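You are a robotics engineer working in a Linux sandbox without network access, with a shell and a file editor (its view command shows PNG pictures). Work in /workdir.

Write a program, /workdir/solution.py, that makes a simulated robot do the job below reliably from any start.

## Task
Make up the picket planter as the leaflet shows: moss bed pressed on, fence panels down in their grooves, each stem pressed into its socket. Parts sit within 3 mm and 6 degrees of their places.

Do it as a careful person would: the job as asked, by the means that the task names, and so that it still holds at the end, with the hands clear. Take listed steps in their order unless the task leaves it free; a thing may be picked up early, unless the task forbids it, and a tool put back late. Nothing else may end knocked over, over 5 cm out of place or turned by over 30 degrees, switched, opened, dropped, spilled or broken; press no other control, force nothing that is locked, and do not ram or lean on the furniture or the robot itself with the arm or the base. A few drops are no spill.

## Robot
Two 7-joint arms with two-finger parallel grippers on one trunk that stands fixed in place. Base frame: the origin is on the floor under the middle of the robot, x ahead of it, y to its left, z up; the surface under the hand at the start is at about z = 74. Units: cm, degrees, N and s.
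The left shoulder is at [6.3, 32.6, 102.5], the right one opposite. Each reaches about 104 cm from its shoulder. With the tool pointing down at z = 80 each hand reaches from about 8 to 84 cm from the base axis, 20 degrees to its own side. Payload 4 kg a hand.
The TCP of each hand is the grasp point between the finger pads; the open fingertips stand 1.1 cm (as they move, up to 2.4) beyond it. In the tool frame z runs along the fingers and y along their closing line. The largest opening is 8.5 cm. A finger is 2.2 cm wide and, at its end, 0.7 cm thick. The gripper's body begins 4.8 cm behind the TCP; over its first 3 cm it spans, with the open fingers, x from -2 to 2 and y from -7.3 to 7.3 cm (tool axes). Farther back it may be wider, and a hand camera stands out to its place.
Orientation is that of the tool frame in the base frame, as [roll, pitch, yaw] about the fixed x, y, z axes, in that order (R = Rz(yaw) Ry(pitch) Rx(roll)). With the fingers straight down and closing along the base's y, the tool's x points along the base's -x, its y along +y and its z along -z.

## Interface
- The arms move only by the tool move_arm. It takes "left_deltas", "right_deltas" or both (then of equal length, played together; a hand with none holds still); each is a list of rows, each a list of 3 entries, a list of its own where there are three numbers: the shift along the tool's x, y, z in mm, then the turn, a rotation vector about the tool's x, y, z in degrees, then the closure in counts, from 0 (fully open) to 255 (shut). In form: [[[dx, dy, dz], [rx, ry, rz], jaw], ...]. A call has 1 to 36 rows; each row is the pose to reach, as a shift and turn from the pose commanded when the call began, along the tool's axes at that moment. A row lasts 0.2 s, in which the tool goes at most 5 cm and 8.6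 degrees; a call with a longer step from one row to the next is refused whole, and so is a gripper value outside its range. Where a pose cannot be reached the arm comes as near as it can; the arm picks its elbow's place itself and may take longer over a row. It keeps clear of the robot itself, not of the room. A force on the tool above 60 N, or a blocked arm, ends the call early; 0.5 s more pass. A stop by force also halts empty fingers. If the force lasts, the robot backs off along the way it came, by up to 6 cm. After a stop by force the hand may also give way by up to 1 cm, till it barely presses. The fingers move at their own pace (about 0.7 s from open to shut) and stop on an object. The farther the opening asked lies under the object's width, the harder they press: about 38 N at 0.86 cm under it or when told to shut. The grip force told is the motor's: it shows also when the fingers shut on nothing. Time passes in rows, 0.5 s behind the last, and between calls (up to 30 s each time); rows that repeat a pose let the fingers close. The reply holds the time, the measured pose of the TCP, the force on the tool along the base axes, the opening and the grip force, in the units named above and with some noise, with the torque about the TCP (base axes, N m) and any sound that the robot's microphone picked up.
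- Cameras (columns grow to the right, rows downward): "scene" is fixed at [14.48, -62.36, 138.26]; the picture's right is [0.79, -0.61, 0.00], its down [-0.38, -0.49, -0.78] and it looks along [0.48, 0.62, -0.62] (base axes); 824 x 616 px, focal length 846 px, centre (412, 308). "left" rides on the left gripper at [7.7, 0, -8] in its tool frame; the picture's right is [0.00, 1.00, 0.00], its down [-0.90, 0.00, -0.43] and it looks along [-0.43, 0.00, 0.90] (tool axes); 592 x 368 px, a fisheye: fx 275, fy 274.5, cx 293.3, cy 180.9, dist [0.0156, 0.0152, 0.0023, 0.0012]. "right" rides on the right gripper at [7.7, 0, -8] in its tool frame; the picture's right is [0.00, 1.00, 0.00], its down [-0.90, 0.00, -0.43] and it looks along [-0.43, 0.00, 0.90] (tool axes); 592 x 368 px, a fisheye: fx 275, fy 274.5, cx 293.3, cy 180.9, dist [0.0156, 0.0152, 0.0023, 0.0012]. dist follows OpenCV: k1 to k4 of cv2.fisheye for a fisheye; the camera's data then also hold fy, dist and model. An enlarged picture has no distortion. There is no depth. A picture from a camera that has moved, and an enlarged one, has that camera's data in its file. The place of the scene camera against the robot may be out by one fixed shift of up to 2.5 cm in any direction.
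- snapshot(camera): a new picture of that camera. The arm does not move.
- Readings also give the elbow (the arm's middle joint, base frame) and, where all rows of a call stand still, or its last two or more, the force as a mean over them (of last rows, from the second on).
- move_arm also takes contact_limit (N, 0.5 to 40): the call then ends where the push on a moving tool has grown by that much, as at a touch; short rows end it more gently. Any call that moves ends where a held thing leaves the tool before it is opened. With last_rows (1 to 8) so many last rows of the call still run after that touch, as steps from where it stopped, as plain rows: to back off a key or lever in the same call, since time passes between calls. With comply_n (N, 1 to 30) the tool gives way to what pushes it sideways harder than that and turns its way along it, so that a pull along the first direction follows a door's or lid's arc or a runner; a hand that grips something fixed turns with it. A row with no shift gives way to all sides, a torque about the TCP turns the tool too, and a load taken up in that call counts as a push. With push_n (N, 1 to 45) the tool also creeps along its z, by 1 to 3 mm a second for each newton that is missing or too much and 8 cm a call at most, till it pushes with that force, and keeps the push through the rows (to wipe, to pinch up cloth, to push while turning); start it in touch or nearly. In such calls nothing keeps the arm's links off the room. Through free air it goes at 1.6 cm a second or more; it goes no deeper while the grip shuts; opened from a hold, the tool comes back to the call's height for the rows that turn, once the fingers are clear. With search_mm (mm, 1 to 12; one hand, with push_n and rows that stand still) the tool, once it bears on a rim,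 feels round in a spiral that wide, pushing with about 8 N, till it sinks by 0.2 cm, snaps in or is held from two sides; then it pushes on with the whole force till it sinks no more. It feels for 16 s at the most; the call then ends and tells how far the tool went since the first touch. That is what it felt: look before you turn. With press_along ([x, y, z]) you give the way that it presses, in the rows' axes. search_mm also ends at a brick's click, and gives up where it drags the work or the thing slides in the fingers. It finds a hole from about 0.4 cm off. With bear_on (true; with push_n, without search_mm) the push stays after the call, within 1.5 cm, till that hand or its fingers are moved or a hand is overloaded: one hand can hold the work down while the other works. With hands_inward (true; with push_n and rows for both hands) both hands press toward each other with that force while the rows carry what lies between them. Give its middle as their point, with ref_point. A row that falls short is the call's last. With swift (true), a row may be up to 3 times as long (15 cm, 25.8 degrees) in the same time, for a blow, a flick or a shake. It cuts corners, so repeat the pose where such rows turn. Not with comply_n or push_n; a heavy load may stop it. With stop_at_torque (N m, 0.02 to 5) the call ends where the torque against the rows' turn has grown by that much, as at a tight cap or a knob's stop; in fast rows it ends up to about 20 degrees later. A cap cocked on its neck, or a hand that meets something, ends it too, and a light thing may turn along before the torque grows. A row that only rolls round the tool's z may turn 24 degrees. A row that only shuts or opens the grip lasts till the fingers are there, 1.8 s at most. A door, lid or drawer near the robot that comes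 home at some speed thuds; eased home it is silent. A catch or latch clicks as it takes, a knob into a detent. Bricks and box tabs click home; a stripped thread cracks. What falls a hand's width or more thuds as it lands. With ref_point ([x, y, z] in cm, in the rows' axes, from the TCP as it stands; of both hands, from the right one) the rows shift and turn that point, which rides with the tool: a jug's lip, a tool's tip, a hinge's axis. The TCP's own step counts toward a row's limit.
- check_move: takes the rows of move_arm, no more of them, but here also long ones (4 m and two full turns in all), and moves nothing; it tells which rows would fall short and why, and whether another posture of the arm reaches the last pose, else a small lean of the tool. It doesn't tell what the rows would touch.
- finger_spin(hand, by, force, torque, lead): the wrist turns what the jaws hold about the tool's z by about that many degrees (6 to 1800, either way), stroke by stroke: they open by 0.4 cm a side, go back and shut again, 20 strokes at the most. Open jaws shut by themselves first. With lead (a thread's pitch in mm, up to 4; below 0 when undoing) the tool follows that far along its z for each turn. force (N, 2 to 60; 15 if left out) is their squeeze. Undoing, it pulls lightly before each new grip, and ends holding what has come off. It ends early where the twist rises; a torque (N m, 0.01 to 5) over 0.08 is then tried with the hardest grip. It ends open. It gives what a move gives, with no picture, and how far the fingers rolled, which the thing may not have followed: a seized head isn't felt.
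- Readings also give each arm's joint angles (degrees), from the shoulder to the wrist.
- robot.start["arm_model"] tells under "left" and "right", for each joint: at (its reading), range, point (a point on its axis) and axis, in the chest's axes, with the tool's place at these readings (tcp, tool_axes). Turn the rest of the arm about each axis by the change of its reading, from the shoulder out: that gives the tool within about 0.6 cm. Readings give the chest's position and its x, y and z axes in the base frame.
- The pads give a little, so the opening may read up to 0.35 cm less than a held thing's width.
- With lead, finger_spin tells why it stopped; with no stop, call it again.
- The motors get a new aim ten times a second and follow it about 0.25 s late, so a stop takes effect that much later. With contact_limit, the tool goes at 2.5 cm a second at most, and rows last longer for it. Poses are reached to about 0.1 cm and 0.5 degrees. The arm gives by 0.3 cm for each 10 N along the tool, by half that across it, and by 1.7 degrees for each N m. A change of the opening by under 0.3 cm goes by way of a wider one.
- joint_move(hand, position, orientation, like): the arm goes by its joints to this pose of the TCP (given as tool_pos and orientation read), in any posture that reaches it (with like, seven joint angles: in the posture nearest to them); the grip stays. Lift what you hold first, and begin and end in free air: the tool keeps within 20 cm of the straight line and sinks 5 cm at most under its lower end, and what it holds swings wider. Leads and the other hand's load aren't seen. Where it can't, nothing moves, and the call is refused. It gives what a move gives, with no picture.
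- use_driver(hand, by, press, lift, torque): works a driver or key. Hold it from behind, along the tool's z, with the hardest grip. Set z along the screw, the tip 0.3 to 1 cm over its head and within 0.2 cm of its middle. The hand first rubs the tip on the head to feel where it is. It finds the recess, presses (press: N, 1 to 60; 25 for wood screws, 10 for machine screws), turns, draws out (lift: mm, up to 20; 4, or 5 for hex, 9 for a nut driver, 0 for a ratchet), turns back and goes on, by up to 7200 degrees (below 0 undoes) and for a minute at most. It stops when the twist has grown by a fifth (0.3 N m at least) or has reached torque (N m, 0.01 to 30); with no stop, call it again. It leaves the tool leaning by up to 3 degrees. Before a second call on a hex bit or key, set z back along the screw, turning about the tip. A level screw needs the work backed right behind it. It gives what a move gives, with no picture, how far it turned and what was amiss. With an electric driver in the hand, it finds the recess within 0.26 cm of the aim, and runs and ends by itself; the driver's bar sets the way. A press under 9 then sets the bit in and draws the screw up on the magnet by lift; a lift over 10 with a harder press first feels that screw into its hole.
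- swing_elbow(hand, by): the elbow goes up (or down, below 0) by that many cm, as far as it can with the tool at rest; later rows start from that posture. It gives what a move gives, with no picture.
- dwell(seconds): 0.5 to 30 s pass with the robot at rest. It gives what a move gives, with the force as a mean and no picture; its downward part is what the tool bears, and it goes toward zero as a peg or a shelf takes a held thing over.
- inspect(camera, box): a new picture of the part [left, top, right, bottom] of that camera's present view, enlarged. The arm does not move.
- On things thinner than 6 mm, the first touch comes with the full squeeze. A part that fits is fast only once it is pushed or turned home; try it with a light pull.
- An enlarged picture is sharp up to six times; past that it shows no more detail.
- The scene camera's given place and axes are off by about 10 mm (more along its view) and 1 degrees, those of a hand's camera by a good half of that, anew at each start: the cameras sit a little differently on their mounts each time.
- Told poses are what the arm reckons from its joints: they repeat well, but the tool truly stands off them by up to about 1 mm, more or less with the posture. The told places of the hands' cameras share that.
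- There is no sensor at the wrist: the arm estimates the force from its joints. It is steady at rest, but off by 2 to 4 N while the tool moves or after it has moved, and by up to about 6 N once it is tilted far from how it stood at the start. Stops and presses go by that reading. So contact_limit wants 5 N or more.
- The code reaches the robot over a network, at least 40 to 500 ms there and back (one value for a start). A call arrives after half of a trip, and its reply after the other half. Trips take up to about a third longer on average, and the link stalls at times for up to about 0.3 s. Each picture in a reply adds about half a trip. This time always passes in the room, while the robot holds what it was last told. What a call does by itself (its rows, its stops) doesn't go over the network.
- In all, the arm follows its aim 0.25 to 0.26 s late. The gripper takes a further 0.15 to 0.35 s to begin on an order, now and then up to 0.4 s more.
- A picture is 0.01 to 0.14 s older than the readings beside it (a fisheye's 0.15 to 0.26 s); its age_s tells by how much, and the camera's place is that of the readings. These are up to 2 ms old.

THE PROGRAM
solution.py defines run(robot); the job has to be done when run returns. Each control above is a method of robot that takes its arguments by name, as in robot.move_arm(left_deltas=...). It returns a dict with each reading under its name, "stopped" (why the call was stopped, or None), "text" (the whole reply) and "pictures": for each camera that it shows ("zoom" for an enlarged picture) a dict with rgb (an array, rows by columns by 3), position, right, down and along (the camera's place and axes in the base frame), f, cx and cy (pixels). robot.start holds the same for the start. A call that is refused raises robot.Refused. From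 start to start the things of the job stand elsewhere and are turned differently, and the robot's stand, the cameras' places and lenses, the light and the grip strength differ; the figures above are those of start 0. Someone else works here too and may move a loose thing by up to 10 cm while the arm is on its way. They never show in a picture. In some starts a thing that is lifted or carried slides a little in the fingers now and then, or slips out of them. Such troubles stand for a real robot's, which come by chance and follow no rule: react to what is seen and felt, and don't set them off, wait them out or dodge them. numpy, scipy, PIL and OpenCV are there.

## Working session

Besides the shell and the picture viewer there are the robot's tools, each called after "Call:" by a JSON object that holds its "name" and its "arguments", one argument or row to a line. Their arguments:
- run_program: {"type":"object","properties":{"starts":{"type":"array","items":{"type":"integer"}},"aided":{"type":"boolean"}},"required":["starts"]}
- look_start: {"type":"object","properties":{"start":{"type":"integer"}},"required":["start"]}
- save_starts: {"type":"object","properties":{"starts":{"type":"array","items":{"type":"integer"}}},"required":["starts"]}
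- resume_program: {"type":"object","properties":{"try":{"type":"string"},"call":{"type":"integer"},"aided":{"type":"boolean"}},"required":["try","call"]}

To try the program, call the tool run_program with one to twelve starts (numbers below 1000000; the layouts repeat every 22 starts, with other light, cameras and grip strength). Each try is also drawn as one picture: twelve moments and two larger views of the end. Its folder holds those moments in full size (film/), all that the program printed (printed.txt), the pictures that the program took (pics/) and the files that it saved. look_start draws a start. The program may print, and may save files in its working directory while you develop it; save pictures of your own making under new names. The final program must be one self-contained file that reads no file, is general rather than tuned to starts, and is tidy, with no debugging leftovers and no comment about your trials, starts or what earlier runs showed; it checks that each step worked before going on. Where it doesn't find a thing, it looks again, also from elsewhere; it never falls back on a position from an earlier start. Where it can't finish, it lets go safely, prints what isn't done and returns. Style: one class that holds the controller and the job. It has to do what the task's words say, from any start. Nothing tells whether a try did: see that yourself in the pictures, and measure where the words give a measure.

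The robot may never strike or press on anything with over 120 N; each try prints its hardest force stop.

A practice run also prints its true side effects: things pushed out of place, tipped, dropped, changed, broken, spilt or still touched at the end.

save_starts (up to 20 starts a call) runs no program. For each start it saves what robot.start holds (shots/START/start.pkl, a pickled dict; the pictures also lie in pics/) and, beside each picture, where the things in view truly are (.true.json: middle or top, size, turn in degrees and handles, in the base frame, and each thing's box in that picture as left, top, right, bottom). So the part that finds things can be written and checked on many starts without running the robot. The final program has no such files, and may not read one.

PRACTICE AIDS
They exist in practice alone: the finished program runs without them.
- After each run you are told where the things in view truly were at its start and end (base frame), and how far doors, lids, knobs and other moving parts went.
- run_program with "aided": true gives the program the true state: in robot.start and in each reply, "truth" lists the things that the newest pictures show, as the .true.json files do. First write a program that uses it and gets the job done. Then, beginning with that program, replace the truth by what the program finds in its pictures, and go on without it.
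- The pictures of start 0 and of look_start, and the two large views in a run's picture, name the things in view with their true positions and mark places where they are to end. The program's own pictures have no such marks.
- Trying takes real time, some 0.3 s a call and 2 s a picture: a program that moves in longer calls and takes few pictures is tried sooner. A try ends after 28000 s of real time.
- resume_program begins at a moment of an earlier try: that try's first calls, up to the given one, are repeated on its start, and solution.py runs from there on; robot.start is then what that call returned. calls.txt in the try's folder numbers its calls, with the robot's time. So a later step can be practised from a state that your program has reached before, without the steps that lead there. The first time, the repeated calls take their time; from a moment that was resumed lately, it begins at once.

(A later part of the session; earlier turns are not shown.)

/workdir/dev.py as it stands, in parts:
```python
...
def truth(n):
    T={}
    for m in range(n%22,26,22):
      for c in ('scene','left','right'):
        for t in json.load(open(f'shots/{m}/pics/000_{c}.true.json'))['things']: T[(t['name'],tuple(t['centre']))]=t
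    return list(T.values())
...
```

```bash
cd /workdir && cat src/pic.py src/parts.py src/find.py
```

```text
# ---------------------------------------------------------------- pictures

def pixels(view, points):
    """Pixel places of points given in the camera's frame."""
    x, y, z = np.moveaxis(points, -1, 0)
    if view.dist is None:
        scale = 1 / np.maximum(z, 1e-3)
    else:
        radius = np.hypot(x, y) + 1e-9
        angle = np.arctan2(radius, z).clip(0, 1.6)
        scale = angle * np.polyval(np.r_[view.dist[::-1], 1], angle ** 2) / radius
    return np.stack([view.f * x * scale + view.cx, view.fy * y * scale + view.cy], -1)


def sample(image, uv, border=cv2.BORDER_REPLICATE):
    uv = uv.astype(np.float32)
    return cv2.remap(image, uv[..., 0], uv[..., 1], cv2.INTER_LINEAR, borderMode=border)


def as_view(picture, **more):
    return SimpleNamespace(rgb=picture["rgb"].astype(np.float32), f=picture["f"], fy=picture.get("fy", picture["f"]),
                           cx=picture["cx"], cy=picture["cy"], dist=picture.get("dist"), **more)


def match_edges(view, body, pose, reach, cue, covers):
    """Pair a body's visible edges with edges in the picture, up to reach (cm) away.

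    pose is the body's in the camera's frame, and so are the blocks that may cover it. cue turns colours
    into a value that is high on the body; without it any change of colour counts.
    """
    pick = outline_seen(body, inv(pose)[:3, 3])
    pick = pick[~screened(carry(pose, body.points[pick]), np.zeros(3), covers)]
    points = body.points[pick]
    uv = pixels(view, carry(pose, points))
    along = pixels(view, carry(pose, points + 0.01 * body.tangent[pick])) - uv
    outward = pixels(view, carry(pose, points + 0.01 * (body.n1 + body.n2)[pick])) - uv
    per_cm = view.f / norm(carry(pose, points), axis=1)
    keep = ((uv > 4) & (uv < np.array(view.rgb.shape[1::-1]) - 5)).all(1) & (norm(along, axis=1) > 0.003 * per_cm)
    if keep.sum() < 6:
        return None
    along = unit(along[keep])
    normal = along[:, ::-1] * [1, -1]
    normal *= np.where((normal * outward[keep]).sum(1) < 0, -1, 1)[:, None]
    uv, span = uv[keep], max(3.0, reach * np.median(per_cm[keep]))
    offsets = np.arange(-int(2 * span) - 4, int(2 * span) + 5) / 2
    grid = uv[:, None] + offsets[:, None] * normal[:, None]
    profile = np.mean([sample(view.rgb, grid + k * along[:, None]) for k in (-1.5, -0.5, 0.5, 1.5)], 0)
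    if cue:
        slope = -ndimage.gaussian_filter1d(cue(profile), 2, axis=1, order=1)
    else:
        slope = norm(ndimage.gaussian_filter1d(profile, 2, axis=1, order=1), axis=2)
    peaks = (slope[:, 1:-1] >= slope[:, :-2]) & (slope[:, 1:-1] > slope[:, 2:]) & (abs(offsets[1:-1]) <= span)
    score = np.where(peaks, slope[:, 1:-1] * np.exp(-(offsets[1:-1] / span) ** 2), 0)
    best, rows = score.argmax(1) + 1, np.arange(len(uv))
    low, top, high = (slope[rows, best + k] for k in (-1, 0, 1))
    found = offsets[best] + 0.25 * (low - high) / np.minimum(low - 2 * top + high, -1e-6)
    weight = np.where(score.max(1) > 0, np.clip(top / 3 - 0.25, 0, 1), 0)
    return SimpleNamespace(points=points[keep], normal=normal, weight=weight, span=span, per_cm=np.median(per_cm[keep]),
                           target=(normal * uv).sum(1) + np.where(weight > 0, found, 0))


def misfit(view, pairs, pose):
    return (pixels(view, carry(pose, pairs.points)) * pairs.normal).sum(1) - pairs.target


def fit(sights, start, spread, reaches):
    """Adjust parameters till the bodies' edges lie on those in the pictures.

    A sight is (view, body, place, cue, covers); place(parameters) is the body's pose in the camera's
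    frame. spread is how far each parameter may be from start. Gives the parameters and, for each
    sight, the share of its edges that agree (nan where none can be seen).
    """
    start, spread = np.asarray(start, float), np.asarray(spread, float)
    now, shares = start.copy(), np.full(len(sights), np.nan)
    for reach in reaches:
        used = [(k, view, place, match_edges(view, body, place(now), reach, cue, covers))
                for k, (view, body, place, cue, covers) in enumerate(sights)]
        used = [entry for entry in used if entry[3]]
        if not used:
            break

        def errors(values):
            return np.concatenate([misfit(view, pairs, place(values)) for _, view, place, pairs in used])

        error = errors(now)
        slopes = np.array([(errors(now + 1e-3 * row) - error) / 1e-3 for row in np.diag(spread)]).T
        trust = np.concatenate([pairs.weight for *_, pairs in used])
        width = np.concatenate([np.full(len(pairs.weight), pairs.span) for *_, pairs in used])
        step = np.zeros(len(now))
        for narrow in (1, 0.5, 0.5, 0.25, 0.25, 0.15, 0.15, 0.15):
            weight = trust / (1 + ((error + slopes @ step) / np.maximum(narrow * width, 0.7)) ** 2) ** 2
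            normal = slopes.T @ (weight[:, None] * slopes) + 4 * np.eye(len(now))
            step = np.linalg.solve(normal, -slopes.T @ (weight * error) - 4 * (now - start) / spread)
        now = now + step * spread
        shares[:] = np.nan
        for k, view, place, pairs in used:
            near = abs(misfit(view, pairs, place(now))) < max(1.2, 0.05 * pairs.per_cm)
            shares[k] = np.mean(near & (pairs.weight > 0.3))
    return now, shares


# ---------------------------------------------------------------- the kit

BASE, BED, LONG, SHORT = "planter base", "moss bed", "long panel", "short panel"
YELLOW, RED, TUFT = "yellow tulip", "red tulip", "grass tuft"
TABLE, BOARD = 74.0, 1.2
PLATE, POST_X, POST_Y, POST_TOP = 1.6, 3.6, 15.2, 6.6
BED_HEIGHT, PANEL_HEIGHT, PIN, COLLAR = 3.4, 5.8, 1.4, 0.63
SOCKETS = 4.7 * (np.arange(6) - 2.5)
LEAFLET_LEAN = 27
HALF_TURNS = np.array([turn(), turn(z=180)])
ANY_TURN = np.array([turn(z=angle) for angle in range(0, 360, 15)])


def greyness(rgb):
    return 300 * rgb[..., 2] / (rgb[..., 0] + rgb[..., 2] + 10)


def greenness(rgb):
    return 150 * (rgb[..., 1] - np.maximum(rgb[..., 0], rgb[..., 2])) / (rgb.mean(-1) + 20)


def filling(solids, step):
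    """Points that fill convex solids."""
    points = []
    for solid in solids:
        low, size = solid.min(0), np.ptp(solid, axis=0)
        grid = np.array(list(product(*[(np.arange(n) + 0.5) / n for n in np.ceil(size / step)]))) * size + low
        faces = ConvexHull(solid).equations
        points.append(grid[(grid @ faces[:, :3].T + faces[:, 3] < 0).all(1)])
    return np.vstack(points)


def base_model():
    blocks, solids = [block(about(4.6), about(16.2), (0, PLATE))], [slab(4.6, 16.2, PLATE, 0.2, 0.1)]
    for x, y in product(about(POST_X), (-POST_Y, 0, POST_Y)):
        span = (y - (0.85 if y >= 0 else 0.42), y + (0.85 if y <= 0 else 0.42))
        blocks.append(block((x - 0.42, x + 0.42), (y - 0.42, y + 0.42), (PLATE, 7.55)))
        solids.append(corners(block((x - 0.42, x + 0.42), span, (PLATE, POST_TOP))))
        solids.append(lathe([(0.26, 6.9), (0.36, 7.25), (0.32, 7.55)], (x, y), 10))
        if y:
            solids.append(corners(block((x - np.sign(x) * 0.85, x), (y - 0.42, y + 0.42), (PLATE, POST_TOP))))
    solids += [lathe([(0.5, PLATE), (0.5, 2.6), (0.3, 3.0)], (0, y), 12) for y in about(9.4)]
    return SimpleNamespace(body=shape(solids, 0.4), rough=shape(solids[:1], 0.4), cue=greyness, blocks=np.array(blocks),
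                           paint={"pale": filling([corners(block(about(4.6), about(16.2), (1.2, PLATE)))], 0.4)},
                           rests=[turn()], turns=HALF_TURNS)


def bed_model():
    solid = slab(2.5, 13.8, BED_HEIGHT, 0.5, 0.05)
    body = shape([solid], 0.3, [(ring(0.65, BED_HEIGHT, (0, y)), Z) for y in SOCKETS])
    return SimpleNamespace(body=body, rough=shape([solid], 0.3), cue=greenness, paint={"green": filling([solid], 0.4)},
                           blocks=block(about(2.5), about(13.8), (0, BED_HEIGHT))[None], rests=[turn()], turns=HALF_TURNS)


def panel_model(length, pickets):
    half, pitch = length / 2, 1.2 + (length - 1 - 1.2 * pickets) / (pickets + 1)
    outlines = [[(x - 0.6, 0), (x + 0.6, 0), (x - 0.6, 5), (x + 0.6, 5), (x, PANEL_HEIGHT)]
                for x in pitch * (np.arange(pickets) - (pickets - 1) / 2)]
    stile = [(0.5, 0), (0.2, 0), (0, 0.3), (0, 4.8), (0.5, 4.8)]
    outlines += [[(side * (half - inward), z) for inward, z in stile] for side in (-1, 1)]
    solids = [np.array([(x, y, z) for x, z in outline for y in about(0.15)]) for outline in outlines]
    solids += [corners(block(about(half - 0.4), about(0.1), (z, z + 0.8))) for z in (0.9, 3.4)]
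    body = shape(solids, 0.25)
    return SimpleNamespace(body=body, rough=body, cue=greyness, paint={"pale": filling(solids, 0.3)}, half=half,
                           blocks=block(about(half), about(0.15), (0, PANEL_HEIGHT))[None], rests=[turn()], turns=HALF_TURNS)


def stem_model(length, colour=None):
    """A tulip of the given colour, or a grass tuft."""
    pin = lathe([(0.22, 0), (0.335, 0.13), (0.335, PIN)])
    if colour:
        head = lathe([(0.5, -3.3), (1.04, -2.9), (1.29, -2.3), (1.3, -1.6), (1.18, -0.8), (0.83, -0.15)]) + length * Z
        green = [pin, lathe([(COLLAR, PIN), (COLLAR, 2.7), (0.45, 3.0)]), lathe([(0.27, 3), (0.27, length - 3.3)])]
        body, paint = shape([*green, head], 0.12), {"green": filling(green[1:], 0.25), colour: filling([head], 0.25)}
        upper = [block(about(1.1), about(1.1), (3.3, 8)), block(about(1.3), about(1.3), (length - 3.3, length))]
        rests = [shift(z=0.2)]
    else:
        green = [pin, lathe([(COLLAR, PIN), (COLLAR, 3.0), (0.44, 3.33)]), lathe([(0.45, 3.33), (0.68, 5.2)]),
                 lathe([(0.68, 5.2), (1.3, 8.2)])]
        body, paint = shape(green, 0.1), {"green": filling(green, 0.2)}
        upper = [block(about(1), about(1), (3.3, 6)), block(about(1.5), about(1.5), (6, length))]
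        rests = [shift(-5, 0, 0.48) @ turn(y=82) @ turn(z=180)]
    blocks = np.array([block(about(0.33), about(0.33), (0, PIN)), block(about(COLLAR), about(COLLAR), (PIN, 3.3)), *upper])
    return SimpleNamespace(body=body, rough=body, cue=None if colour else greenness, paint=paint, blocks=blocks,
                           rests=rests, turns=ANY_TURN, length=length)


KIT = {BASE: base_model(), BED: bed_model(), LONG: panel_model(14.3, 8), SHORT: panel_model(6.3, 3),
       YELLOW: stem_model(13.8, "yellow"), RED: stem_model(12.6, "red"), TUFT: stem_model(9.9)}


# ---------------------------------------------------------------- searching

def tint_of(rgb):
    """The colour cast of a picture, from its palest parts."""
    pixels = rgb[rgb.max(-1) < 250]
    palest = pixels[pixels.min(1) >= np.percentile(pixels.min(1), 85)]
    return np.median(palest / palest.mean(1, keepdims=True), 0)


def colour_map(view, colour):
    """How much each pixel has of one of the kit's colours, from 0 to 1."""
    r, g, b = np.moveaxis(view.rgb / view.tint, -1, 0)
    top = np.maximum(r, g) + 8
    value, low, high = {"green": ((g - np.maximum(r, b)) / top, 0.03, 0.15),
                        "red": ((r - 2 * g + b) / top, 0.22, 0.42),
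                        "yellow": (np.minimum(2 * g - r - b, 4 * (r - g) + 0.7 * top) / top, 0.2, 0.36),
                        "wood": (np.minimum(r - b, 4 * (r - g)) / top, 0.12, 0.3),
                        "dark": (1 - top / np.median(top), 0.4, 0.7),
                        "pale": ((np.minimum(g, b) + 4) / top, 0.62, 0.82)}[colour]
    return ((value - low) / (high - low)).clip(0, 1).astype(np.float32)


def uncovered(view, camera, blocks):
    """Mask of the pixels that show neither one of the blocks nor the lens's dark corners."""
    rows, columns = np.indices(view.rgb.shape[:2])
    mask = (np.hypot(rows - view.cy, columns - view.cx) < 1.08 * view.f) | (view.dist is None)
    mask = mask.astype(np.float32)
    for solid in inv(camera) @ blocks:
        points = corners(solid)
        points = ((points[:, None] + points) / 2).reshape(-1, 3)
        points = points[unit(points)[:, 2] > 0.2]
        if len(points) > 2:
            cv2.fillConvexPoly(mask, cv2.convexHull(pixels(view, points).round().astype(np.int32)), 0)
    return cv2.erode(mask, np.ones((3, 3)))


def plan_layers(views, cameras, covers, centre, half_size, cell):
    """A function that gives, for a colour and a height, a ground plan of how the views agree on that colour."""
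    counts = (np.array(half_size) / cell).astype(int)
    grid = np.stack(np.meshgrid(*[np.arange(-n, n + 1) for n in counts], [0], indexing="ij"), -1)[:, :, 0] * cell
    grid = grid + (centre[0], centre[1], 0)
    masks = [uncovered(*entry) for entry in zip(views, cameras, covers)]

    @cache
    def maps(colour):
        return [np.dstack([colour_map(view, colour) * mask, mask]) for view, mask in zip(views, masks)]

    @cache
    def layer(colour, height, widest=0):
        if widest:
            return cv2.morphologyEx(layer(colour, height), cv2.MORPH_TOPHAT, np.ones((int(widest / cell) | 1,) * 2))
        votes = sum(sample(image, pixels(view, carry(inv(camera), grid + height * Z)), cv2.BORDER_CONSTANT)
                    for view, camera, image in zip(views, cameras, maps(colour)))
        return votes[..., 0] / (votes[..., 1] + 0.08 * len(views))

    return SimpleNamespace(layer=layer, grid=grid, cell=cell)


def scan(plans, model, poses):
    """Slide the model, in each of the poses, over the ground plans: the best score and the pose there."""
    best = 0.0, None
    for pose in poses:
        score = 0
        for colour, points in model.paint.items():
            points = carry(pose, points)
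            widest = round(min(cv2.minAreaRect(points[:, :2].astype(np.float32))[1]) + 3)
            levels = np.round(points[:, 2] / 0.8)
            cells = np.round(points[:, :2] / plans.cell).astype(int)
            rim = int(np.ceil(0.5 / plans.cell))
            half = abs(cells).max(0) + 3 * rim
            for level in np.unique(levels):
                inside = np.zeros(2 * half + 1, np.float32)
                inside[tuple((cells[levels == level] + half).T)] = 1
                inside = cv2.morphologyEx(inside, cv2.MORPH_CLOSE, np.ones((rim | 1, rim | 1)))
                near, far = (cv2.dilate(inside, np.ones((2 * size + 1,) * 2)) for size in (rim // 2, 3 * rim))
                kernel = (inside / inside.sum() - (far - near) / (far - near).sum()) * np.mean(levels == level)
                layer = plans.layer(colour, 0.8 * level, widest)
                score = score + cv2.filter2D(layer, -1, kernel) / len(model.paint)
        spot = np.unravel_index(score.argmax(), score.shape)
        if score[spot] > best[0]:
            best = score[spot], shift(*plans.grid[spot]) @ pose
    return best


def find_leaflet(views, cameras, covers, base):
    """The pose of the leaflet's foot: the leaning plane on which the views agree about its drawings."""
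    def ink(view, camera, cover, blur):
        grey = np.log(view.rgb.mean(-1) + 20)
        detail = cv2.GaussianBlur(grey, (0, 0), 2 * blur) - cv2.GaussianBlur(grey, (0, 0), 5 * blur)
        coloured = cv2.morphologyEx(1 - colour_map(view, "pale"), cv2.MORPH_OPEN, np.ones((11, 11)))
        return np.tanh(8 * detail) * cv2.erode(uncovered(view, camera, cover) * (coloured < 0.5), np.ones((15, 15)))

    def votes(foot):
        page = carry(foot @ turn(y=LEAFLET_LEAN), np.dstack([0 * up, across, up]))
        seen = [sample(image, pixels(view, carry(inv(camera), page)), cv2.BORDER_CONSTANT)
                for view, camera, image in zip(views, cameras, inks)]
        return np.sum(seen, 0) ** 2 - np.sum(np.square(seen), 0)

    best = base @ shift(30, 0, -BOARD)
    for blur, slide, swing in ((1.2, 10, 24), (0.7, 1, 3)):
        inks = [ink(*entry, blur) for entry in zip(views, cameras, covers)]
        across, up = np.meshgrid(np.arange(-36, 36, 0.6 * blur), np.arange(0.5, 24, 0.6 * blur))
        steps = product(np.linspace(-slide, slide, 21 if slide > 1 else 7), np.linspace(-swing, swing, 17 if slide > 1 else 7))
        best = max((best @ shift(x) @ turn(z=angle) for x, angle in steps), key=lambda foot: votes(foot).sum())
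    along = np.convolve(votes(best).sum(0), abs(across[0]) < 19, "same")
    return best @ shift(y=across[0, along > 0.97 * along.max()].mean())
```

```bash
cd /workdir && cat src/job0.py dev.py t2.py
```

```text
class PlanterJob:
    def __init__(self, robot):
        self.robot, self.readings = robot, robot.start
        chest = frame(robot.start["chest position"], np.array(robot.start["chest axes"]).T)
        self.shoulder = {hand: carry(chest, (6, 33 * side, 0)) for hand, side in SIDE.items()}
        self.aim = {hand: self.tool(hand) for hand in SIDE}
        self.opening = {hand: self.width(hand) for hand in SIDE}
        self.mount = dict.fromkeys(SIDE, CAMERA)
        self.lens = {hand: as_view(robot.start["pictures"][hand]) for hand in SIDE}
        self.middle = 0.0

    def tool(self, hand):
        axes = Rotation.from_euler("xyz", self.readings[hand + "_orientation"], degrees=True).as_matrix()
        return frame(self.readings[hand + "_tool_pos"], axes)

    def width(self, hand):
        return self.readings[hand + "_gripper_width"]

    def follow(self, hand, path, **options):
        jaw = 255 if self.opening[hand] == SHUT else int(np.clip((8.55 - self.opening[hand]) / 0.0335, 0, 255))
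        for first in range(0, len(path), 20):
            steps = inv(self.aim[hand]) @ np.array(path[first:first + 20])
            rows = [[(10 * step[:3, 3]).tolist(), turn_of(step).tolist(), jaw] for step in steps]
            self.readings = self.robot.move_arm(**{hand + "_deltas": rows}, **options)
            self.aim[hand] = self.aim[hand] @ steps[-1]
            distance, angle = apart(self.aim[hand], self.tool(hand))
            if self.readings["stopped"] or distance > 1 or angle > 4:
                self.aim[hand] = self.tool(hand)
                return False
        return True

    def move(self, hand, goal, step=4.0, **options):
        return self.follow(hand, [*between([self.aim[hand], goal], step), goal], **options)

    def set_fingers(self, hand, opening):
        self.opening[hand] = opening
        self.follow(hand, [self.aim[hand]] * 3)

    def swing(self, hand, goal):
        angles = postures(hand, self.shoulder[hand], goal[None])[0][0]
        orientation = Rotation.from_matrix(goal[:3, :3]).as_euler("xyz", degrees=True)
        self.readings = self.robot.joint_move(hand=hand, position=goal[:3, 3].tolist(), orientation=orientation.tolist(), like=angles.tolist())
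        self.aim[hand] = self.tool(hand)

    def look(self, hand, points=None):
        if points is None:
            picture = self.robot.snapshot(camera=hand)["pictures"][hand]
        else:
            uv = pixels(self.lens[hand], carry(inv(self.tool(hand) @ self.mount[hand]), points))
            size = np.array(self.lens[hand].rgb.shape[1::-1])
            middle, half = (uv.min(0) + uv.max(0)) / 2, np.maximum(np.ptp(uv, axis=0) / 2 + 12, 45)
            window = np.r_[(middle - half).clip(0, size - 40), (middle + half).clip(40, size)]
            picture = self.robot.inspect(camera=hand, box=[int(v) for v in window])["pictures"]["zoom"]
        told = self.tool(hand) @ CAMERA
        lens = frame(axes=towards(picture["position"], picture["along"], picture["right"])[:3, :3])
        lens = frame(axes=told[:3, :3].T) @ lens if points is not None else np.eye(4)
        return as_view(picture, hand=hand, tool=self.tool(hand), lens=lens, opening=self.width(hand))
import pickle,time,glob,os,json,sys
for _f in ('head','geo','body','pic','parts','find'):
    if os.path.exists(f'/workdir/src/{_f}.py'): exec(compile(open(f'/workdir/src/{_f}.py').read(),f'/workdir/src/{_f}.py','exec'))
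from PIL import Image
np.set_printoptions(precision=2,suppress=True,linewidth=170)
def views(run):
    V={k:SimpleNamespace(**v) for k,v in pickle.load(open(run+'/views.pkl','rb')).items()}
    for v in V.values(): v.rgb=v.rgb.astype(np.float32)
    return V
def u8(a,s=1):
    a=np.clip(a,0,255).astype(np.uint8)
    if a.ndim==2: a=np.dstack([a]*3)
    return cv2.resize(a,None,fx=s,fy=s,interpolation=cv2.INTER_AREA if s<1 else cv2.INTER_CUBIC) if s!=1 else a.copy()
def out(ims,c=3,n='v/a.png'):
    H=max(i.shape[0] for i in ims);W=max(i.shape[1] for i in ims);o=np.zeros((H*((len(ims)+c-1)//c),W*min(c,len(ims)),3),np.uint8)
    for k,i in enumerate(ims): o[k//c*H:k//c*H+i.shape[0],k%c*W:k%c*W+i.shape[1]]=u8(i)
    Image.fromarray(o).save(n)
def truth(n):
    T={}
    for m in range(n%22,26,22):
      for c in ('scene','left','right'):
        for t in json.load(open(f'shots/{m}/pics/000_{c}.true.json'))['things']: T[(t['name'],tuple(t['centre']))]=t
    return list(T.values())
def draw(view,body,pose,reach=.1,cue=None,covers=np.zeros((0,4,4)),s=1,im=None):
    if im is None: im=u8(view.rgb,s)
    m=match_edges(view,body,pose,reach,cue,covers)
    if m:
        e=misfit(view,m,pose)
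        for u,ee,w in zip(pixels(view,carry(pose,m.points)),e,m.weight):
            cv2.circle(im,tuple(int(round(16*((k+.5)*s-.5))) for k in u),14,(0,0,255) if abs(ee)<max(1.2,.05*m.per_cm) and w>.3 else (255,0,0),-1,cv2.LINE_AA,4)
    return im
cam=lambda v,m=CAMERA:v.tool@m@v.lens
cov=lambda v:v.tool@gripper(v.opening)[:7]
from dev import *
CAL=pickle.load(open('CAL.pkl','rb'))
for r in sorted(glob.glob('runs/010*')):
  V=views(r);n=int(r.split('start')[1]);T=truth(n);B=CAL[n,'left'][1];t0=time.time()
  vs=[v for k,v in V.items() if 'sv' in k]
  for v in vs: v.tint=tint_of(V[v.hand+'_sv1'].rgb)
  C=[cam(v,CAL[n,v.hand][0]) for v in vs];cv=[cov(v) for v in vs]
  L=find_leaflet(vs,C,cv,B);lt=[t for t in T if 'leaflet' in t['name']];t1=time.time()
  o=f"{n} leaf {carry(L,[9.65,0,0])[:2]} {turn_of(L)[2]:.0f} {(lt[0]['centre'][:2],lt[0]['yaw']+90) if lt else ''} |"
  P=plan_layers(vs,C,cv,B[:2,3],(40,70),.5);bd=SimpleNamespace(paint={'wood':filling([corners(block(about(16),about(44),(-.1,0)))],.4)})
  s,pose=scan(P,bd,[B]);o+=f' board{s:.2f} {pose[:2,3]-B[:2,3]}'
  known=[L@turn(y=27)@block((0,5),about(22),(0,30)),B@KIT[BASE].blocks[0]]
  for kind,count in ((BED,1),(RED,2),(YELLOW,2),(TUFT,2),(LONG,4),(SHORT,2)):
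    M=KIT[kind]
    for k in range(count):
      P=plan_layers(vs,C,[np.concatenate([c,known]) for c in cv],B[:2,3]+[7,0],(30,62),.5 if kind not in (LONG,SHORT) else .4)
      yaws=[0] if kind in (RED,YELLOW) else range(0,360,10) if kind==TUFT else range(0,180,5)
      s,pose=scan(P,M,[shift(z=B[2,3]-dz)@turn(z=a)@rest for dz in ((0,1.2) if kind==TUFT else (0,)) for a in yaws for rest in M.rests])
      if kind not in (LONG,SHORT): known+=list(pose@M.blocks)
      else: known.append(pose@block(about(M.half),about(.3),(0,5.8)))
      c=carry(pose,[0,0,{BED:1.7,RED:6.3,YELLOW:6.9,TUFT:4.95}.get(kind,2.9)])
      tt=min([t for t in T if kind.split()[0] in t['name']],key=lambda t:norm(t['centre']-c))
      yaw=np.degrees(np.arctan2(*pose[1::-1,{TUFT:2,BED:1}.get(kind,0)]))+(90 if kind==TUFT else 0)-tt['yaw']; m=360 if kind==TUFT else 180
      o+=f" {kind[0]}{s:.2f}:{norm(c-tt['centre']):.1f}"+(f"/{(yaw+m/2)%m-m/2:.0f}" if len(yaws)>1 else '')
  print(o,round(t1-t0,1),round(time.time()-t1,1))
```

View /workdir/start0/pics/000_scene.png

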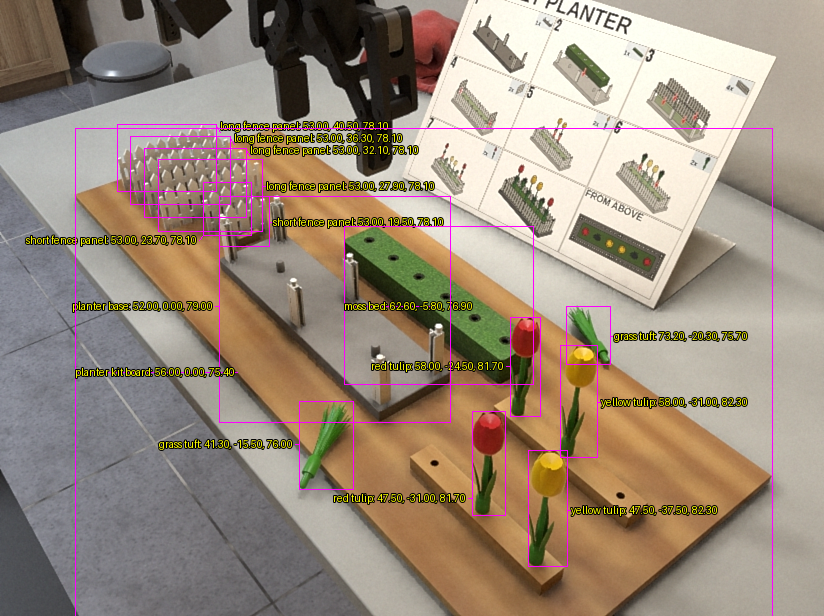

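```bash
cd /workdir && cat ex9.py; ls runs | tail -30; cat shots/0/pics/000_scene.true.json | head -60
```

```text
import pickle
def run(robot):
    j=PlanterJob(robot); V={}
    def keep(n,v):
        v.rgb=v.rgb.astype(np.uint8); V[n]=vars(v)
    base=shift(52,-10,75.2); model=KIT[BASE]; h='right'; s=-1
    for hh,ss in SIDE.items(): j.swing(hh,shift(40,42*ss,108)@DOWN); j.set_fingers(hh,SHUT)
    for k,(p,R) in enumerate([((-2,4*s,22),turn(z=-80)),((-2,4*s,22),turn()),((-2,4*s,22),turn(z=80)),((-7,4*s,22),turn(y=-25)),((-2,15*s,20),turn(x=-25*s))]):
        j.move(h,base@shift(*p)@R@DOWN)
        for i in range(3):
            d=inv(j.aim[h])@j.tool(h); print(k,i,d[:3,3].round(2),turn_of(d).round(2))
            if i!=1: keep(f'{k}_{i}',j.look(h,carry(base,corners(model.blocks))))
            j.readings=robot.dwell(seconds=.5)
    pickle.dump(V,open('views.pkl','wb'))
003_start0
004_start0
005_start0
006_start0
006_start13
006_start2
007_start0
008_start13
009_start13
010_start10
010_start14
010_start16
010_start17
010_start23
010_start27
010_start3
010_start31
010_start42
010_start7
011_start27
{"time_s": 0.0, "things": [{"name": "long fence panel", "centre": [53.0, 40.5, 78.1], "size": [14.3, 0.3, 5.8], "yaw": 0.0, "tilt": 0, "foot_top_z": [75.2, 81.0], "box": [117, 124, 216, 191]}, {"name": "long fence panel", "centre": [53.0, 36.3, 78.1], "size": [14.3, 0.3, 5.8], "yaw": 0.0, "tilt": 0, "foot_top_z": [75.2, 81.0], "box": [130, 136, 230, 204]}, {"name": "long fence panel", "centre": [53.0, 32.1, 78.1], "size": [14.3, 0.3, 5.8], "yaw": 0.0, "tilt": 0, "foot_top_z": [75.2, 81.0], "box": [144, 148, 246, 217]}, {"name": "long fence panel", "centre": [53.0, 27.9, 78.1], "size": [14.3, 0.3, 5.8], "yaw": 0.0, "tilt": 0, "foot_top_z": [75.2, 81.0], "box": [158, 159, 262,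 231]}, {"name": "short fence panel", "centre": [53.0, 23.7, 78.1], "size": [6.3, 0.3, 5.8], "yaw": 0.0, "tilt": 0, "foot_top_z": [75.2, 81.0], "box": [203, 182, 251, 235]}, {"name": "short fence panel", "centre": [53.0, 19.5, 78.1], "size": [6.3, 0.3, 5.8], "yaw": 0.0, "tilt": 0, "foot_top_z": [75.2, 81.0], "box": [219, 196, 269, 246]}, {"name": "moss bed", "centre": [62.6, -5.8, 76.9], "size": [27.6, 5.0, 3.4], "yaw": -89.0, "tilt": 0, "foot_top_z": [75.2, 78.6], "box": [344, 226, 533, 384]}, {"name": "red tulip", "centre": [58.0, -24.5, 81.7], "size": [2.7, 2.5, 12.6], "yaw": -90.0, "tilt": 0, "foot_top_z": [75.4, 88.0], "box": [510, 317, 540, 416]}, {"name": "grass tuft", "centre": [73.2, -20.3, 75.7], "size": [3.1, 2.9, 9.9], "yaw": 143.0, "tilt": 94, "foot_top_z": [73.4, 77.9], "box": [566, 306, 610, 364]}, {"name": "yellow tulip", "centre": [58.0, -31.0, 82.3], "size": [2.7, 2.5, 13.8], "yaw": -90.0, "tilt": 0, "foot_top_z": [75.4, 89.2], "box": [560, 345, 597, 457]}, {"name": "yellow tulip", "centre": [47.5, -37.5, 82.3], "size": [2.7, 2.5, 13.8], "yaw": -90.0, "tilt": 0, "foot_top_z": [75.4, 89.2], "box": [528, 450, 567, 566]}, {"name": "grass tuft", "centre": [41.3, -15.5, 76.0], "size": [3.1, 2.9, 9.9], "yaw": 121.0, "tilt": 79, "foot_top_z": [73.6, 78.4], "box": [299, 401, 353, 489]}, {"name": "red tulip", "centre": [47.5, -31.0, 81.7], "size": [2.7, 2.5, 12.6], "yaw": -90.0, "tilt": 0, "foot_top_z": [75.4, 88.0], "box": [472, 411, 505, 515]}, {"name": "planter base", "centre": [52.0, 0.0, 79.0], "size": [32.4, 9.2, 7.6], "yaw": -90.0, "tilt": 0, "foot_top_z": [75.2, 82.7], "box": [219, 196, 450, 422]}, {"name": "planter kit board", "centre": [56.0, 0.0, 75.4], "size": [88.0, 32.0, 2.8], "yaw": -90.0, "tilt": 0, "foot_top_z": [74.0, 76.8], "box": [75, 128, 772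, 616]}]}
```

```bash
cd /workdir && cat > t.py <<'E'
from dev import *
for n in range(22):
    T=truth(n); b=[t for t in T if t['name']=='planter base']
    B=np.array(b[0]['centre']) if b else None
    o=f"{n} base {B[:2] if b else None} y{b[0]['yaw'] if b else ''}|"
    seen=set()
    for t in T:
        nm=t['name']
        if nm in('moss bed','grass tuft') or 'tulip' in nm or 'leaflet' in nm:
            c=np.array(t['centre'])-(B if b else 0)
            key=(nm,round(c[0]),round(c[1]))
            if key in seen: continue
            seen.add(key)
            o+=f" {nm[0] if 'leaf' not in nm else 'L'}({c[0]:.0f},{c[1]:.0f}"+(f",{t['yaw']:.0f}" if 'tulip' not in nm else '')+")"
    pan=sorted({(round(t['centre'][0]-B[0],1),round(t['centre'][1]-B[1],1),t['yaw']) for t in T if 'panel' in t['name']}) if b else ''
    print(o,' P',pan[0] if pan else '',len(pan))
E
python t.py; sed -n 1,40p runs/010_start3/calls.txt | cut -c1-150 | head -20
```

```text
0 base [52.  0.] y-90.0| m(11,-6,-89) r(6,-24) g(21,-20,143) y(6,-31) y(-4,-38) g(-11,-16,121) r(-4,-31)  P (np.float64(1.0), np.float64(19.5), 0.0) 6
1 base [52. -5.] y-90.0| m(15,0,-102) r(6,-24) g(-13,-9,151) y(6,-31) y(-4,-38) g(-14,-44,61) r(-4,-31) L(38,10,-105)  P (np.float64(1.0), np.float64(19.5), 0.0) 6
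2 base [57.  0.] y-90.0| m(10,-5,93) r(6,-24) g(-7,-22,-169) y(6,-31) y(-4,-38) g(-5,-44,-130) r(-4,-31)  P (np.float64(1.0), np.float64(19.5), 0.0) 6
3 base [ 57. -10.] y-90.0| m(12,0,-90) r(6,-24) g(-5,-20,-87) y(6,-31) y(-4,-38) g(26,-10,122) r(-4,-31)  P (np.float64(1.0), np.float64(19.5), 0.0) 6
4 base [52. -5.] y-90.0| m(19,0,92) r(6,-24) g(16,-35,-106) y(6,-31) y(-4,-38) g(8,-20,-125) r(-4,-31) L(38,7,-75)  P (np.float64(1.0), np.float64(19.5), 0.0) 6
5 base [ 52. -10.] y-90.0| m(14,8,-68) r(6,-24) g(-12,-18,36) y(6,-31) y(-4,-38) g(8,-40,-60) r(-4,-31)  P (np.float64(1.0), np.float64(19.5), 0.0) 6
6 base [ 42. -10.] y-90.0| m(16,10,-67) r(6,-24) g(8,-41,-42) y(6,-31) y(-4,-38) g(2,-44,-137) r(-4,-31) L(38,3,-91)  P (np.float64(1.0), np.float64(19.5), 0.0) 6
7 base [ 42. -15.] y-90.0| m(16,8,64) r(6,-24) g(15,-27,-165) y(6,-31) y(-4,-38) g(-9,5,-20) r(-4,-31) L(39,7,-99)  P (np.float64(1.0), np.float64(19.5), 0.0) 6
8 base [ 42. -10.] y-90.0| m(20,1,82) r(6,-24) g(-8,-22,1) y(6,-31) y(-4,-38) g(-9,-29,-146) r(-4,-31)  P (np.float64(1.0), np.float64(19.5), 0.0) 6
9 base [ 57. -10.] y-90.0| m(16,8,-77) r(6,-24) g(-2,-20,109) y(6,-31) y(-4,-38) g(14,-28,-40) r(-4,-31)  P (np.float64(1.0), np.float64(19.5), 0.0) 6
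10 base [47.  5.] y-90.0| m(13,27,92) r(6,-24) g(15,-37,150) y(6,-31) y(-4,-38) g(-10,-0,155) r(-4,-31) L(39,4,-79)  P (np.float64(1.0), np.float64(19.5), 0.0) 6
11 base [47.  5.] y-90.0| m(16,9,-84) r(6,-24) g(21,-23,-117) y(6,-31) y(-4,-38) g(10,-36,-159) r(-4,-31)  P (np.float64(1.0), np.float64(19.5), 0.0) 6
12 base [ 57. -10.] y-90.0| m(15,-3,-108) r(6,-24) g(-7,-21,-59) y(6,-31) y(-4,-38) g(-9,-8,146) r(-4,-31)  P (np.float64(1.0), np.float64(19.5), 0.0) 6
13 base [ 42. -10.] y-90.0| m(-11,-1,-94) r(6,-24) g(-11,-29,50) y(6,-31) y(-4,-38) g(13,-5,93) r(-4,-31) L(33,8,-94)  P (np.float64(1.0), np.float64(19.5), 0.0) 6
14 base [62. -5.] y-90.0| m(12,0,-90) r(6,-24) g(25,-14,119) y(6,-31) y(-4,-38) g(-9,-1,-157) r(-4,-31)  P (np.float64(1.0), np.float64(19.5), 0.0) 6
15 base [ 47. -10.] y-90.0| m(15,13,-92) r(6,-24) g(15,-18,-99) y(6,-31) y(-4,-38) g(-11,-30,111) r(-4,-31)  P (np.float64(1.0), np.float64(19.5), 0.0) 6
16 base [ 42. -15.] y-90.0| m(-10,12,89) r(6,-24) g(14,-35,-11) y(6,-31) y(-4,-38) g(-12,-38,-63) r(-4,-31) L(34,12,-83)  P (np.float64(1.0), np.float64(19.5), 0.0) 6
17 base [62.  0.] y-90.0| m(16,18,-95) r(6,-24) g(10,-46,122) y(6,-31) y(-4,-38) g(23,-14,-143) r(-4,-31)  P (np.float64(1.0), np.float64(19.5), 0.0) 6
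18 base [ 57. -10.] y-90.0| m(14,-6,73) r(6,-24) g(3,-45,142) y(6,-31) y(-4,-38) g(-12,-41,70) r(-4,-31)  P (np.float64(1.0), np.float64(19.5), 0.0) 6
19 base [52.  0.] y-90.0| m(13,6,108) r(6,-24) g(-11,-14,-10) y(6,-31) y(-4,-38) g(23,-16,-34) r(-4,-31)  P (np.float64(1.0), np.float64(19.5), 0.0) 6
20 base [ 47. -10.] y-90.0| m(16,-20,74) r(6,-24) g(10,-44,164) y(6,-31) y(-4,-38) g(-12,-26,28) r(-4,-31) L(34,-7,-89)  P (np.float64(1.0), np.float64(19.5), 0.0) 6
21 base [52.  0.] y-90.0| m(14,4,-74) r(6,-24) g(20,-19,75) y(6,-31) y(-4,-38) g(-10,-29,-158) r(-4,-31)  P (np.float64(1.0), np.float64(19.5), 0.0) 6
1 8.6 s joint_move
2 10.8 s move_arm
3 19.3 s joint_move
4 21.9 s move_arm
5 25.1 s move_arm
6 25.4 s snapshot
7 28.7 s move_arm
8 29.0 s inspect
9 32.4 s move_arm
10 32.6 s inspect
11 35.0 s move_arm
12 36.4 s move_arm
13 36.6 s inspect
14 39.2 s move_arm
15 40.6 s move_arm
16 40.9 s inspect
17 44.0 s move_arm
18 44.3 s inspect
19 47.6 s move_arm
20 47.9 s inspect
```

```bash
cd /workdir && cat ex8.py; cat cal1.py | head -60; ls runs/010_start3 runs/010_start3/pics | head -30; cat runs/009_start13/printed.txt | head -30 | cut -c1-260
```

```text
import pickle
from PIL import Image
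def run(robot):
    j=PlanterJob(robot); V={}
    def keep(n,v):
        v.rgb=v.rgb.astype(np.uint8); V[n]=vars(v)
    tr=lambda r:(r['truth']['things'] if isinstance(r['truth'],dict) else r['truth'])
    bx,by,_=[t for t in tr(robot.start) if t['name']=='planter base'][0]['centre']
    def show(h,tag):
        q=postures(h,j.shoulder[h],j.aim[h][None])[0][0]; print(h[0],tag,np.round(j.readings[h+'_joint angles']-q).astype(int).tolist(),np.round(apart(j.aim[h],j.tool(h)),2),file=log)
    log=open('log.txt','w')
    for h,s in SIDE.items(): j.swing(h,shift(40,42*s,108)@DOWN); j.set_fingers(h,SHUT)
    base=shift(bx,by,75.2); model=base_model()
    for h,s in SIDE.items():
        j.move(h,shift(40,6*s,116)@turn(y=-15)@DOWN); keep(h+'_find',j.look(h)); show(h,'find')
        for k,(p,R) in enumerate([((-2,4*s,22),turn(z=-80)),((-2,4*s,22),turn()),((-2,4*s,22),turn(z=80)),((-7,4*s,22),turn(y=-25)),((-2,15*s,20),turn(x=-25*s))]):
            ok=j.move(h,base@shift(*p)@R@DOWN); show(h,f'cal{k} {ok}'); keep(f'{h}_cal{k}',j.look(h,carry(base,corners(model.blocks))))
            if k==1:
                for w in (WIDE,SHUT):
                    j.set_fingers(h,w); j.set_fingers(h,w); keep(f'{h}_pads{int(w)}',j.look(h,carry(j.tool(h),PADS[w].points)))
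        for k,(y,t) in enumerate([(12,0),(12,36),(35,36),(35,0)]):
            ok=j.move(h,base@shift(-2-t/18,y*s,33)@turn(y=-t)@DOWN); show(h,f'sv{k} {ok}'); keep(f'{h}_sv{k}',j.look(h))
        j.move(h,shift(40,by+46*s,106)@DOWN); show(h,'park')
    pickle.dump(V,open('views.pkl','wb'))
import numpy as np,pickle,cv2,glob,sys
from scipy.optimize import least_squares
from scipy.spatial.transform import Rotation as Rot
from scipy import ndimage as ni
np.set_printoptions(precision=3,suppress=True,linewidth=150)
def cam(pic,d=np.zeros(6)):
    R=np.c_[pic['right'],pic['down'],pic['along']]; U,_,V=np.linalg.svd(R); R=U@V
    return pic['position']+R@d[:3], R@Rot.from_rotvec(d[3:],degrees=True).as_matrix()
def proj(pic,P,d=np.zeros(6),fs=1):
    c,R=cam(pic,d); Q=(np.atleast_2d(P)-c)@R
    return Q[:,:2]/Q[:,2:]*pic['f']*fs+[pic['cx'],pic['cy']]
def holes(pic):
    im=pic['rgb'].astype(float); g=im[...,1]-np.maximum(im[...,0],im[...,2]); gr=ni.gaussian_filter(g,.7)>15
    H=ni.binary_fill_holes(gr)&~gr; L,n=ni.label(H); out=[]
    for i in range(1,n+1):
        m=L==i
        if m.sum()<60: continue
        ring=ni.binary_dilation(m,iterations=6)&~ni.binary_dilation(m,iterations=3)
        a=np.median(g[ring]); b=np.median(g[m]); w=np.clip((a-g)/(a-b)*2-.5,0,1)*ni.binary_dilation(m,iterations=3)
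        w[ni.binary_erosion(m,iterations=2)]=1
        y,x=ni.center_of_mass(w); out.append((x,y,w.sum()))
    return np.array(out)
if __name__=='__main__':
  for h in ('right','left'):
    obs=[]
    P0=np.array([[62.6+k*4.4*np.cos(np.radians(-89)),-5.8+k*4.4*np.sin(np.radians(-89)),78.6] for k in np.arange(6)-2.5])
    for k in range(11):
        pic=pickle.load(open(f'runs/004_start0/c_{h}_{k}.pkl','rb')); H=holes(pic); u=proj(pic,P0)
        p,R=pic['tool']; c,Rc=cam(pic)
        if k==0:print(R.T@(c-p),R.T@Rc,pic['f'])
        for j in range(6):
            if len(H):
                e=np.linalg.norm(H[:,:2]-u[j],axis=1)
                if e.min()<40: obs.append((pic,j,H[e.argmin(),:2],k))
    for free in (0,1):
        def res(x): return np.concatenate([proj(p,x[7:].reshape(-1,3)[j],x[:6],1+free*x[6])[0]-u for p,j,u,k in obs]+[x[:6]*.02])
        r=least_squares(res,np.r_[np.zeros(7),P0.ravel()])
        print(h,len(obs),'rms',np.sqrt(np.mean(r.fun**2)),r.x[:7]);print(r.x[7:].reshape(-1,3))
    e=r.fun[:-6].reshape(-1,2);ks=np.array([o[3] for o in obs]);print([(k,e[ks==k].mean(0).round(2).tolist()) for k in set(ks.tolist())])
runs/010_start3:
calls.txt
film
film.png
log.txt
pics
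printed.txt
solution.py
views.pkl

runs/010_start3/pics:
000_left.json
000_left.png
000_right.json
000_right.png
000_scene.json
000_scene.png
009_left.json
009_left.png
011_zoom.json
011_zoom.png
014_zoom.json
014_zoom.png
017_zoom.json
017_zoom.png
021_zoom.json
021_zoom.png
023_zoom.json
023_zoom.png
026_zoom.json
grip [52.38, -14.84, 77.81] [-179.9, 0.1, 3.3] F [0.0, -1.9, 0.1] T [0.37, -0.09, 0.02] w 1.27 30.6
   truth grass tuft [52.5, -19.7, 76.3] -10.0 83 [74.2, 78.3]
[[ 1.39226880e-01  9.84807753e-01  1.03776518e-01  5.27283836e+01]
 [ 7.89594871e-01 -1.73648178e-01  5.88545878e-01 -1.85404133e+01]
 [ 5.97625147e-01 -1.21181959e-16 -8.01775644e-01  7.79565207e+01]
 [ 0.00000000e+00  0.00000000e+00  0.00000000e+00  1.00000000e+00]] (array([-18.5639174 ,  48.45821599, -20.22995008, 108.76821835,
       -47.43701008,  29.92253153, 127.97306534]), np.float64(36.231781654649))
down [52.69, -18.54, 77.97] [-179.9, -36.5, 79.9] F [0.5, 0.4, 0.7] T [-0.02, 0.04, -0.08] w 3.51 0.0
grip [52.69, -18.55, 77.98] [-179.9, -36.5, 79.9] F [0.4, 0.5, 0.6] T [0.05, 0.12, -0.11] w 1.27 31.2
   truth grass tuft [52.5, -19.7, 96.2] -10.0 84 [94.2, 98.3]
[[ 1.57009246e-16 -1.00000000e+00 -1.57009246e-16  4.20000000e+01]
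 [-7.07106781e-01 -2.22044605e-16  7.07106781e-01 -1.87602291e+01]
 [-7.07106781e-01  0.00000000e+00 -7.07106781e-01  8.28302291e+01]
 [ 0.00000000e+00  0.00000000e+00  0.00000000e+00  1.00000000e+00]] (array([-28.14434563,  42.30924876, -22.56880181, 121.93858209,
       -50.94960219,  38.9066899 , -33.93672327]), np.float64(23.061417906231256))
   truth grass tuft [41.9, -16.9, 86.8] -180.0 2 [81.8, 91.8]
1.5 [42.0, -18.75, 84.33] [179.8, 45.2, -89.9] F [1.1, -0.6, 2.4] T [0.02, 0.14, -0.06] w 1.27 30.6
1 [42.01, -18.75, 83.88] [-180.0, 45.3, -89.9] F [2.7, 1.1, 3.2] T [-0.03, 0.31, -0.05] w 1.27 31.0
0.6 [42.01, -18.75, 83.53] [179.9, 45.2, -89.9] F [2.6, 0.4, 3.1] T [-0.03, 0.32, 0.12] w 1.27 31.0
0.3 [42.01, -18.75, 83.32] [179.9, 45.4, -89.9] F [1.9, -0.7, 6.9] T [0.08, 0.35, 0.19] w 1.27 31.4
0 [42.0, -18.75, 83.0] [179.9, 45.4, -89.9] F [1.7, -0.7, 7.0] T [0.19, 0.39, 0.13] w 1.27 30.8
    ['heard: snap']
-0.15 [42.01, -18.75, 82.87] [179.9, 45.4, -89.9] F [1.5, -0.3, 7.0] T [0.19, 0.35, 0.08] w 1.27 30.8
-0.3 [42.01, -18.75, 82.82] [179.9, 45.5, -89.8] F [1.4, -0.3, 10.3] T [0.15, 0.34, 0.14] w 1.27 30.5
   truth grass tuft [42.0, -17.0, 83.8] -180.0 1 [78.8, 88.8]
```

```bash
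cd /workdir && cat ex7.py | head -70; grep -rh "check_move" runs/*/calls.txt | head -3; grep -rhi -m2 "stopped\|heard" runs/*/printed.txt | cut -c1-300 | head -12; cat runs/010_start3/pics/*right*.json | head -c 1500
```

```text
def slant(th,clear):
    s,c=np.sin(np.radians(th)),np.cos(np.radians(th))
    d=np.array([-s,0,-c]);e=np.array([c,0,-s]);R=np.c_[e,np.cross(d,e),d]
    tipc=np.array([1.1*c-clear,0,1.52+1.1*s])
    return frame(tipc-2.45*d,R)
def run(robot):
    b=B(robot); L,H='left','right'
    b.cmd[H]=frame([50,-15,88],Rz(3.2)@UP)
    tip=np.array([50.24,-14.92,75.68]); a=np.array([.988,.056,.145]); az=3.2
    P=tip+2.2*a; G=np.array([P[0],P[1],75.2+2.6]); b.go(H,G+[0,0,3],jaw=jw(3.5)); b.go(H,G,v=1); b.go(H,jaw=255,hold=3); b.show(H,'grip'); b.go(H,G+[0,0,18])
    az=-100; Q=np.array([53,-17.,77.85]); b.go(H,Q+[0,0,18],Rz(az)@UP); b.go(H,Q+[0,0,1]); b.go(H,Q,v=.5); b.go(H,jaw=jw(3.5),hold=3); b.go(H,Q+[0,0,10],hold=3)
    T=frame([Q[0],Q[1],76.0],Rz(az)@Ry(81.7))@frame([0,0,-2.2])@frame([0,0,0],Rz(180))
    b.look(H,carry(T,[0,0,5]),5.5,'t0'); b.truth('tuft',Q[:2]+[0,-3])
    g=slant(45,.8); W=T@g; print(W, ik(H,W[:3,3],W[:3,:3]))
    b.go(H,W[:3,3]+[0,0,8],W[:3,:3],hold=2); b.look(H,carry(T,[0,0,3]),3,'t1'); b.go(H,W[:3,3]+[0,0,1]); b.go(H,W[:3,3],v=.4,hold=2); b.show(H,'down')
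    b.go(H,jaw=255,hold=3); b.show(H,'grip'); b.look(H,carry(T,[0,0,2]),3,'t2'); b.go(H,W[:3,3]+[0,0,20],hold=2); b.look(H,carry(T,[0,0,2])+[0,0,20],3,'t3');b.truth('tuft',Q[:2]+[0,-3])
    S=frame([42.0,-10-7.05,78.8],Rz(-90)); W=S@g; print(W, ik(H,W[:3,3],W[:3,:3]))
    b.go(H,W[:3,3]+[0,0,14],W[:3,:3]); b.go(H,W[:3,3]+[0,0,3],hold=2); b.look(H,S[:3,3]+[0,0,3],3.5,'t4'); b.truth('tuft',S[:2,3])
    for dz in (1.5,1,.6,.3,0,-.15,-.3):
        b.go(H,W[:3,3]+[0,0,dz],v=.4,hold=3); b.show(H,dz)
    b.look(H,S[:3,3]+[0,0,2],3.5,'t5'); b.go(H,W[:3,3]); b.go(H,jaw=jw(4),hold=3); b.go(H,W[:3,3]-6*W[:3,2]); b.look(H,S[:3,3]+[0,0,3],4.5,'t6');b.truth('tuft',S[:2,3])
dict_keys(['stopped', 'text', '1.99 times; it has an f, cx and cy of its own', 'truth', 'pictures']) 1.99 times; it has an f, cx and cy of its own {'position': array([ 14.48, -62.36, 138.26]), 'right': array([ 0.7913, -0.6114,  0.    ]), 'down': array([-0.3791, -0.4907, -0.7846]), 'along': array([ 0
dict_keys(['stopped', 'text', 'time_s', 'left_tool_pos', 'left_orientation', 'left_contact_force', 'left_torque', 'left_gripper_width', 'left_finger_force', 'left_joint angles', 'left_elbow', 'right_tool_pos', 'right_orientation', 'right_contact_force', 'right_torque', 'right_gripper_width', 'right_
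    ['heard: snap']
    ['heard: snap']
    ['heard: snap']
    ['heard: snap']
{"position": [38.09, -29.4, 117.98], "right": [0.0014, 1.0, -0.0015], "down": [0.9024, -0.0006, 0.431], "along": [0.431, -0.0019, -0.9024], "f": 275.0, "cx": 293.3, "cy": 180.9, "fy": 274.5, "dist": [0.0156, 0.0152, 0.0023, 0.0012], "model": "fisheye", "age_s": 0.218}{"position": [45.49, -5.97, 125.64], "right": [0.0016, -1.0, 0.0029], "down": [-0.9827, -0.001, 0.1855], "along": [-0.1855, -0.0032, -0.9827], "f": 275.0, "cx": 293.3, "cy": 180.9, "fy": 274.5, "dist": [0.0156, 0.0152, 0.0023, 0.0012], "model": "fisheye", "age_s": 0.209}{"position": [62.79, -22.15, 116.19], "right": [-0.0046, -1.0, 0.0028], "down": [-0.9024, 0.0053, 0.4309], "along": [-0.4309, -0.0005, -0.9024], "f": 275.0, "cx": 293.3, "cy": 180.9, "fy": 274.5, "dist": [0.0156, 0.0152, 0.0023, 0.0012], "model": "fisheye", "age_s": 0.22}{"position": [54.62, -22.04, 119.17], "right": [0.0007, -1.0, 0.0051], "down": [-0.9838, -0.0017, -0.1789], "along": [0.1789, -0.005, -0.9838], "f": 275.0, "cx": 293.3, "cy": 180.9, "fy": 274.5, "dist": [0.0156, 0.0152, 0.0023, 0.0012], "model": "fisheye", "age_s": 0.211}{"position": [54.59, -45.04, 119.22], "right": [0.0009, -1.0, 0.0047], "down": [-0.984, -0.0016, -0.1781], "along": [0.1781, -0.0045, -0.984], "f": 275.0, "cx": 293.3, "cy": 180.9, "fy": 274.5, "dist": [0.0156, 0.0152, 0.0023, 0.0012], "model": "fisheye", "age_s": 0.224}{"position": [62.77, -45.06, 116.17], "right": [-0.0012, -1.0, 0.0041], "down": [-0.9003, 0.0028, 0.4353], "along": [-0.4353, -0.0032, -0.9003], "
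```

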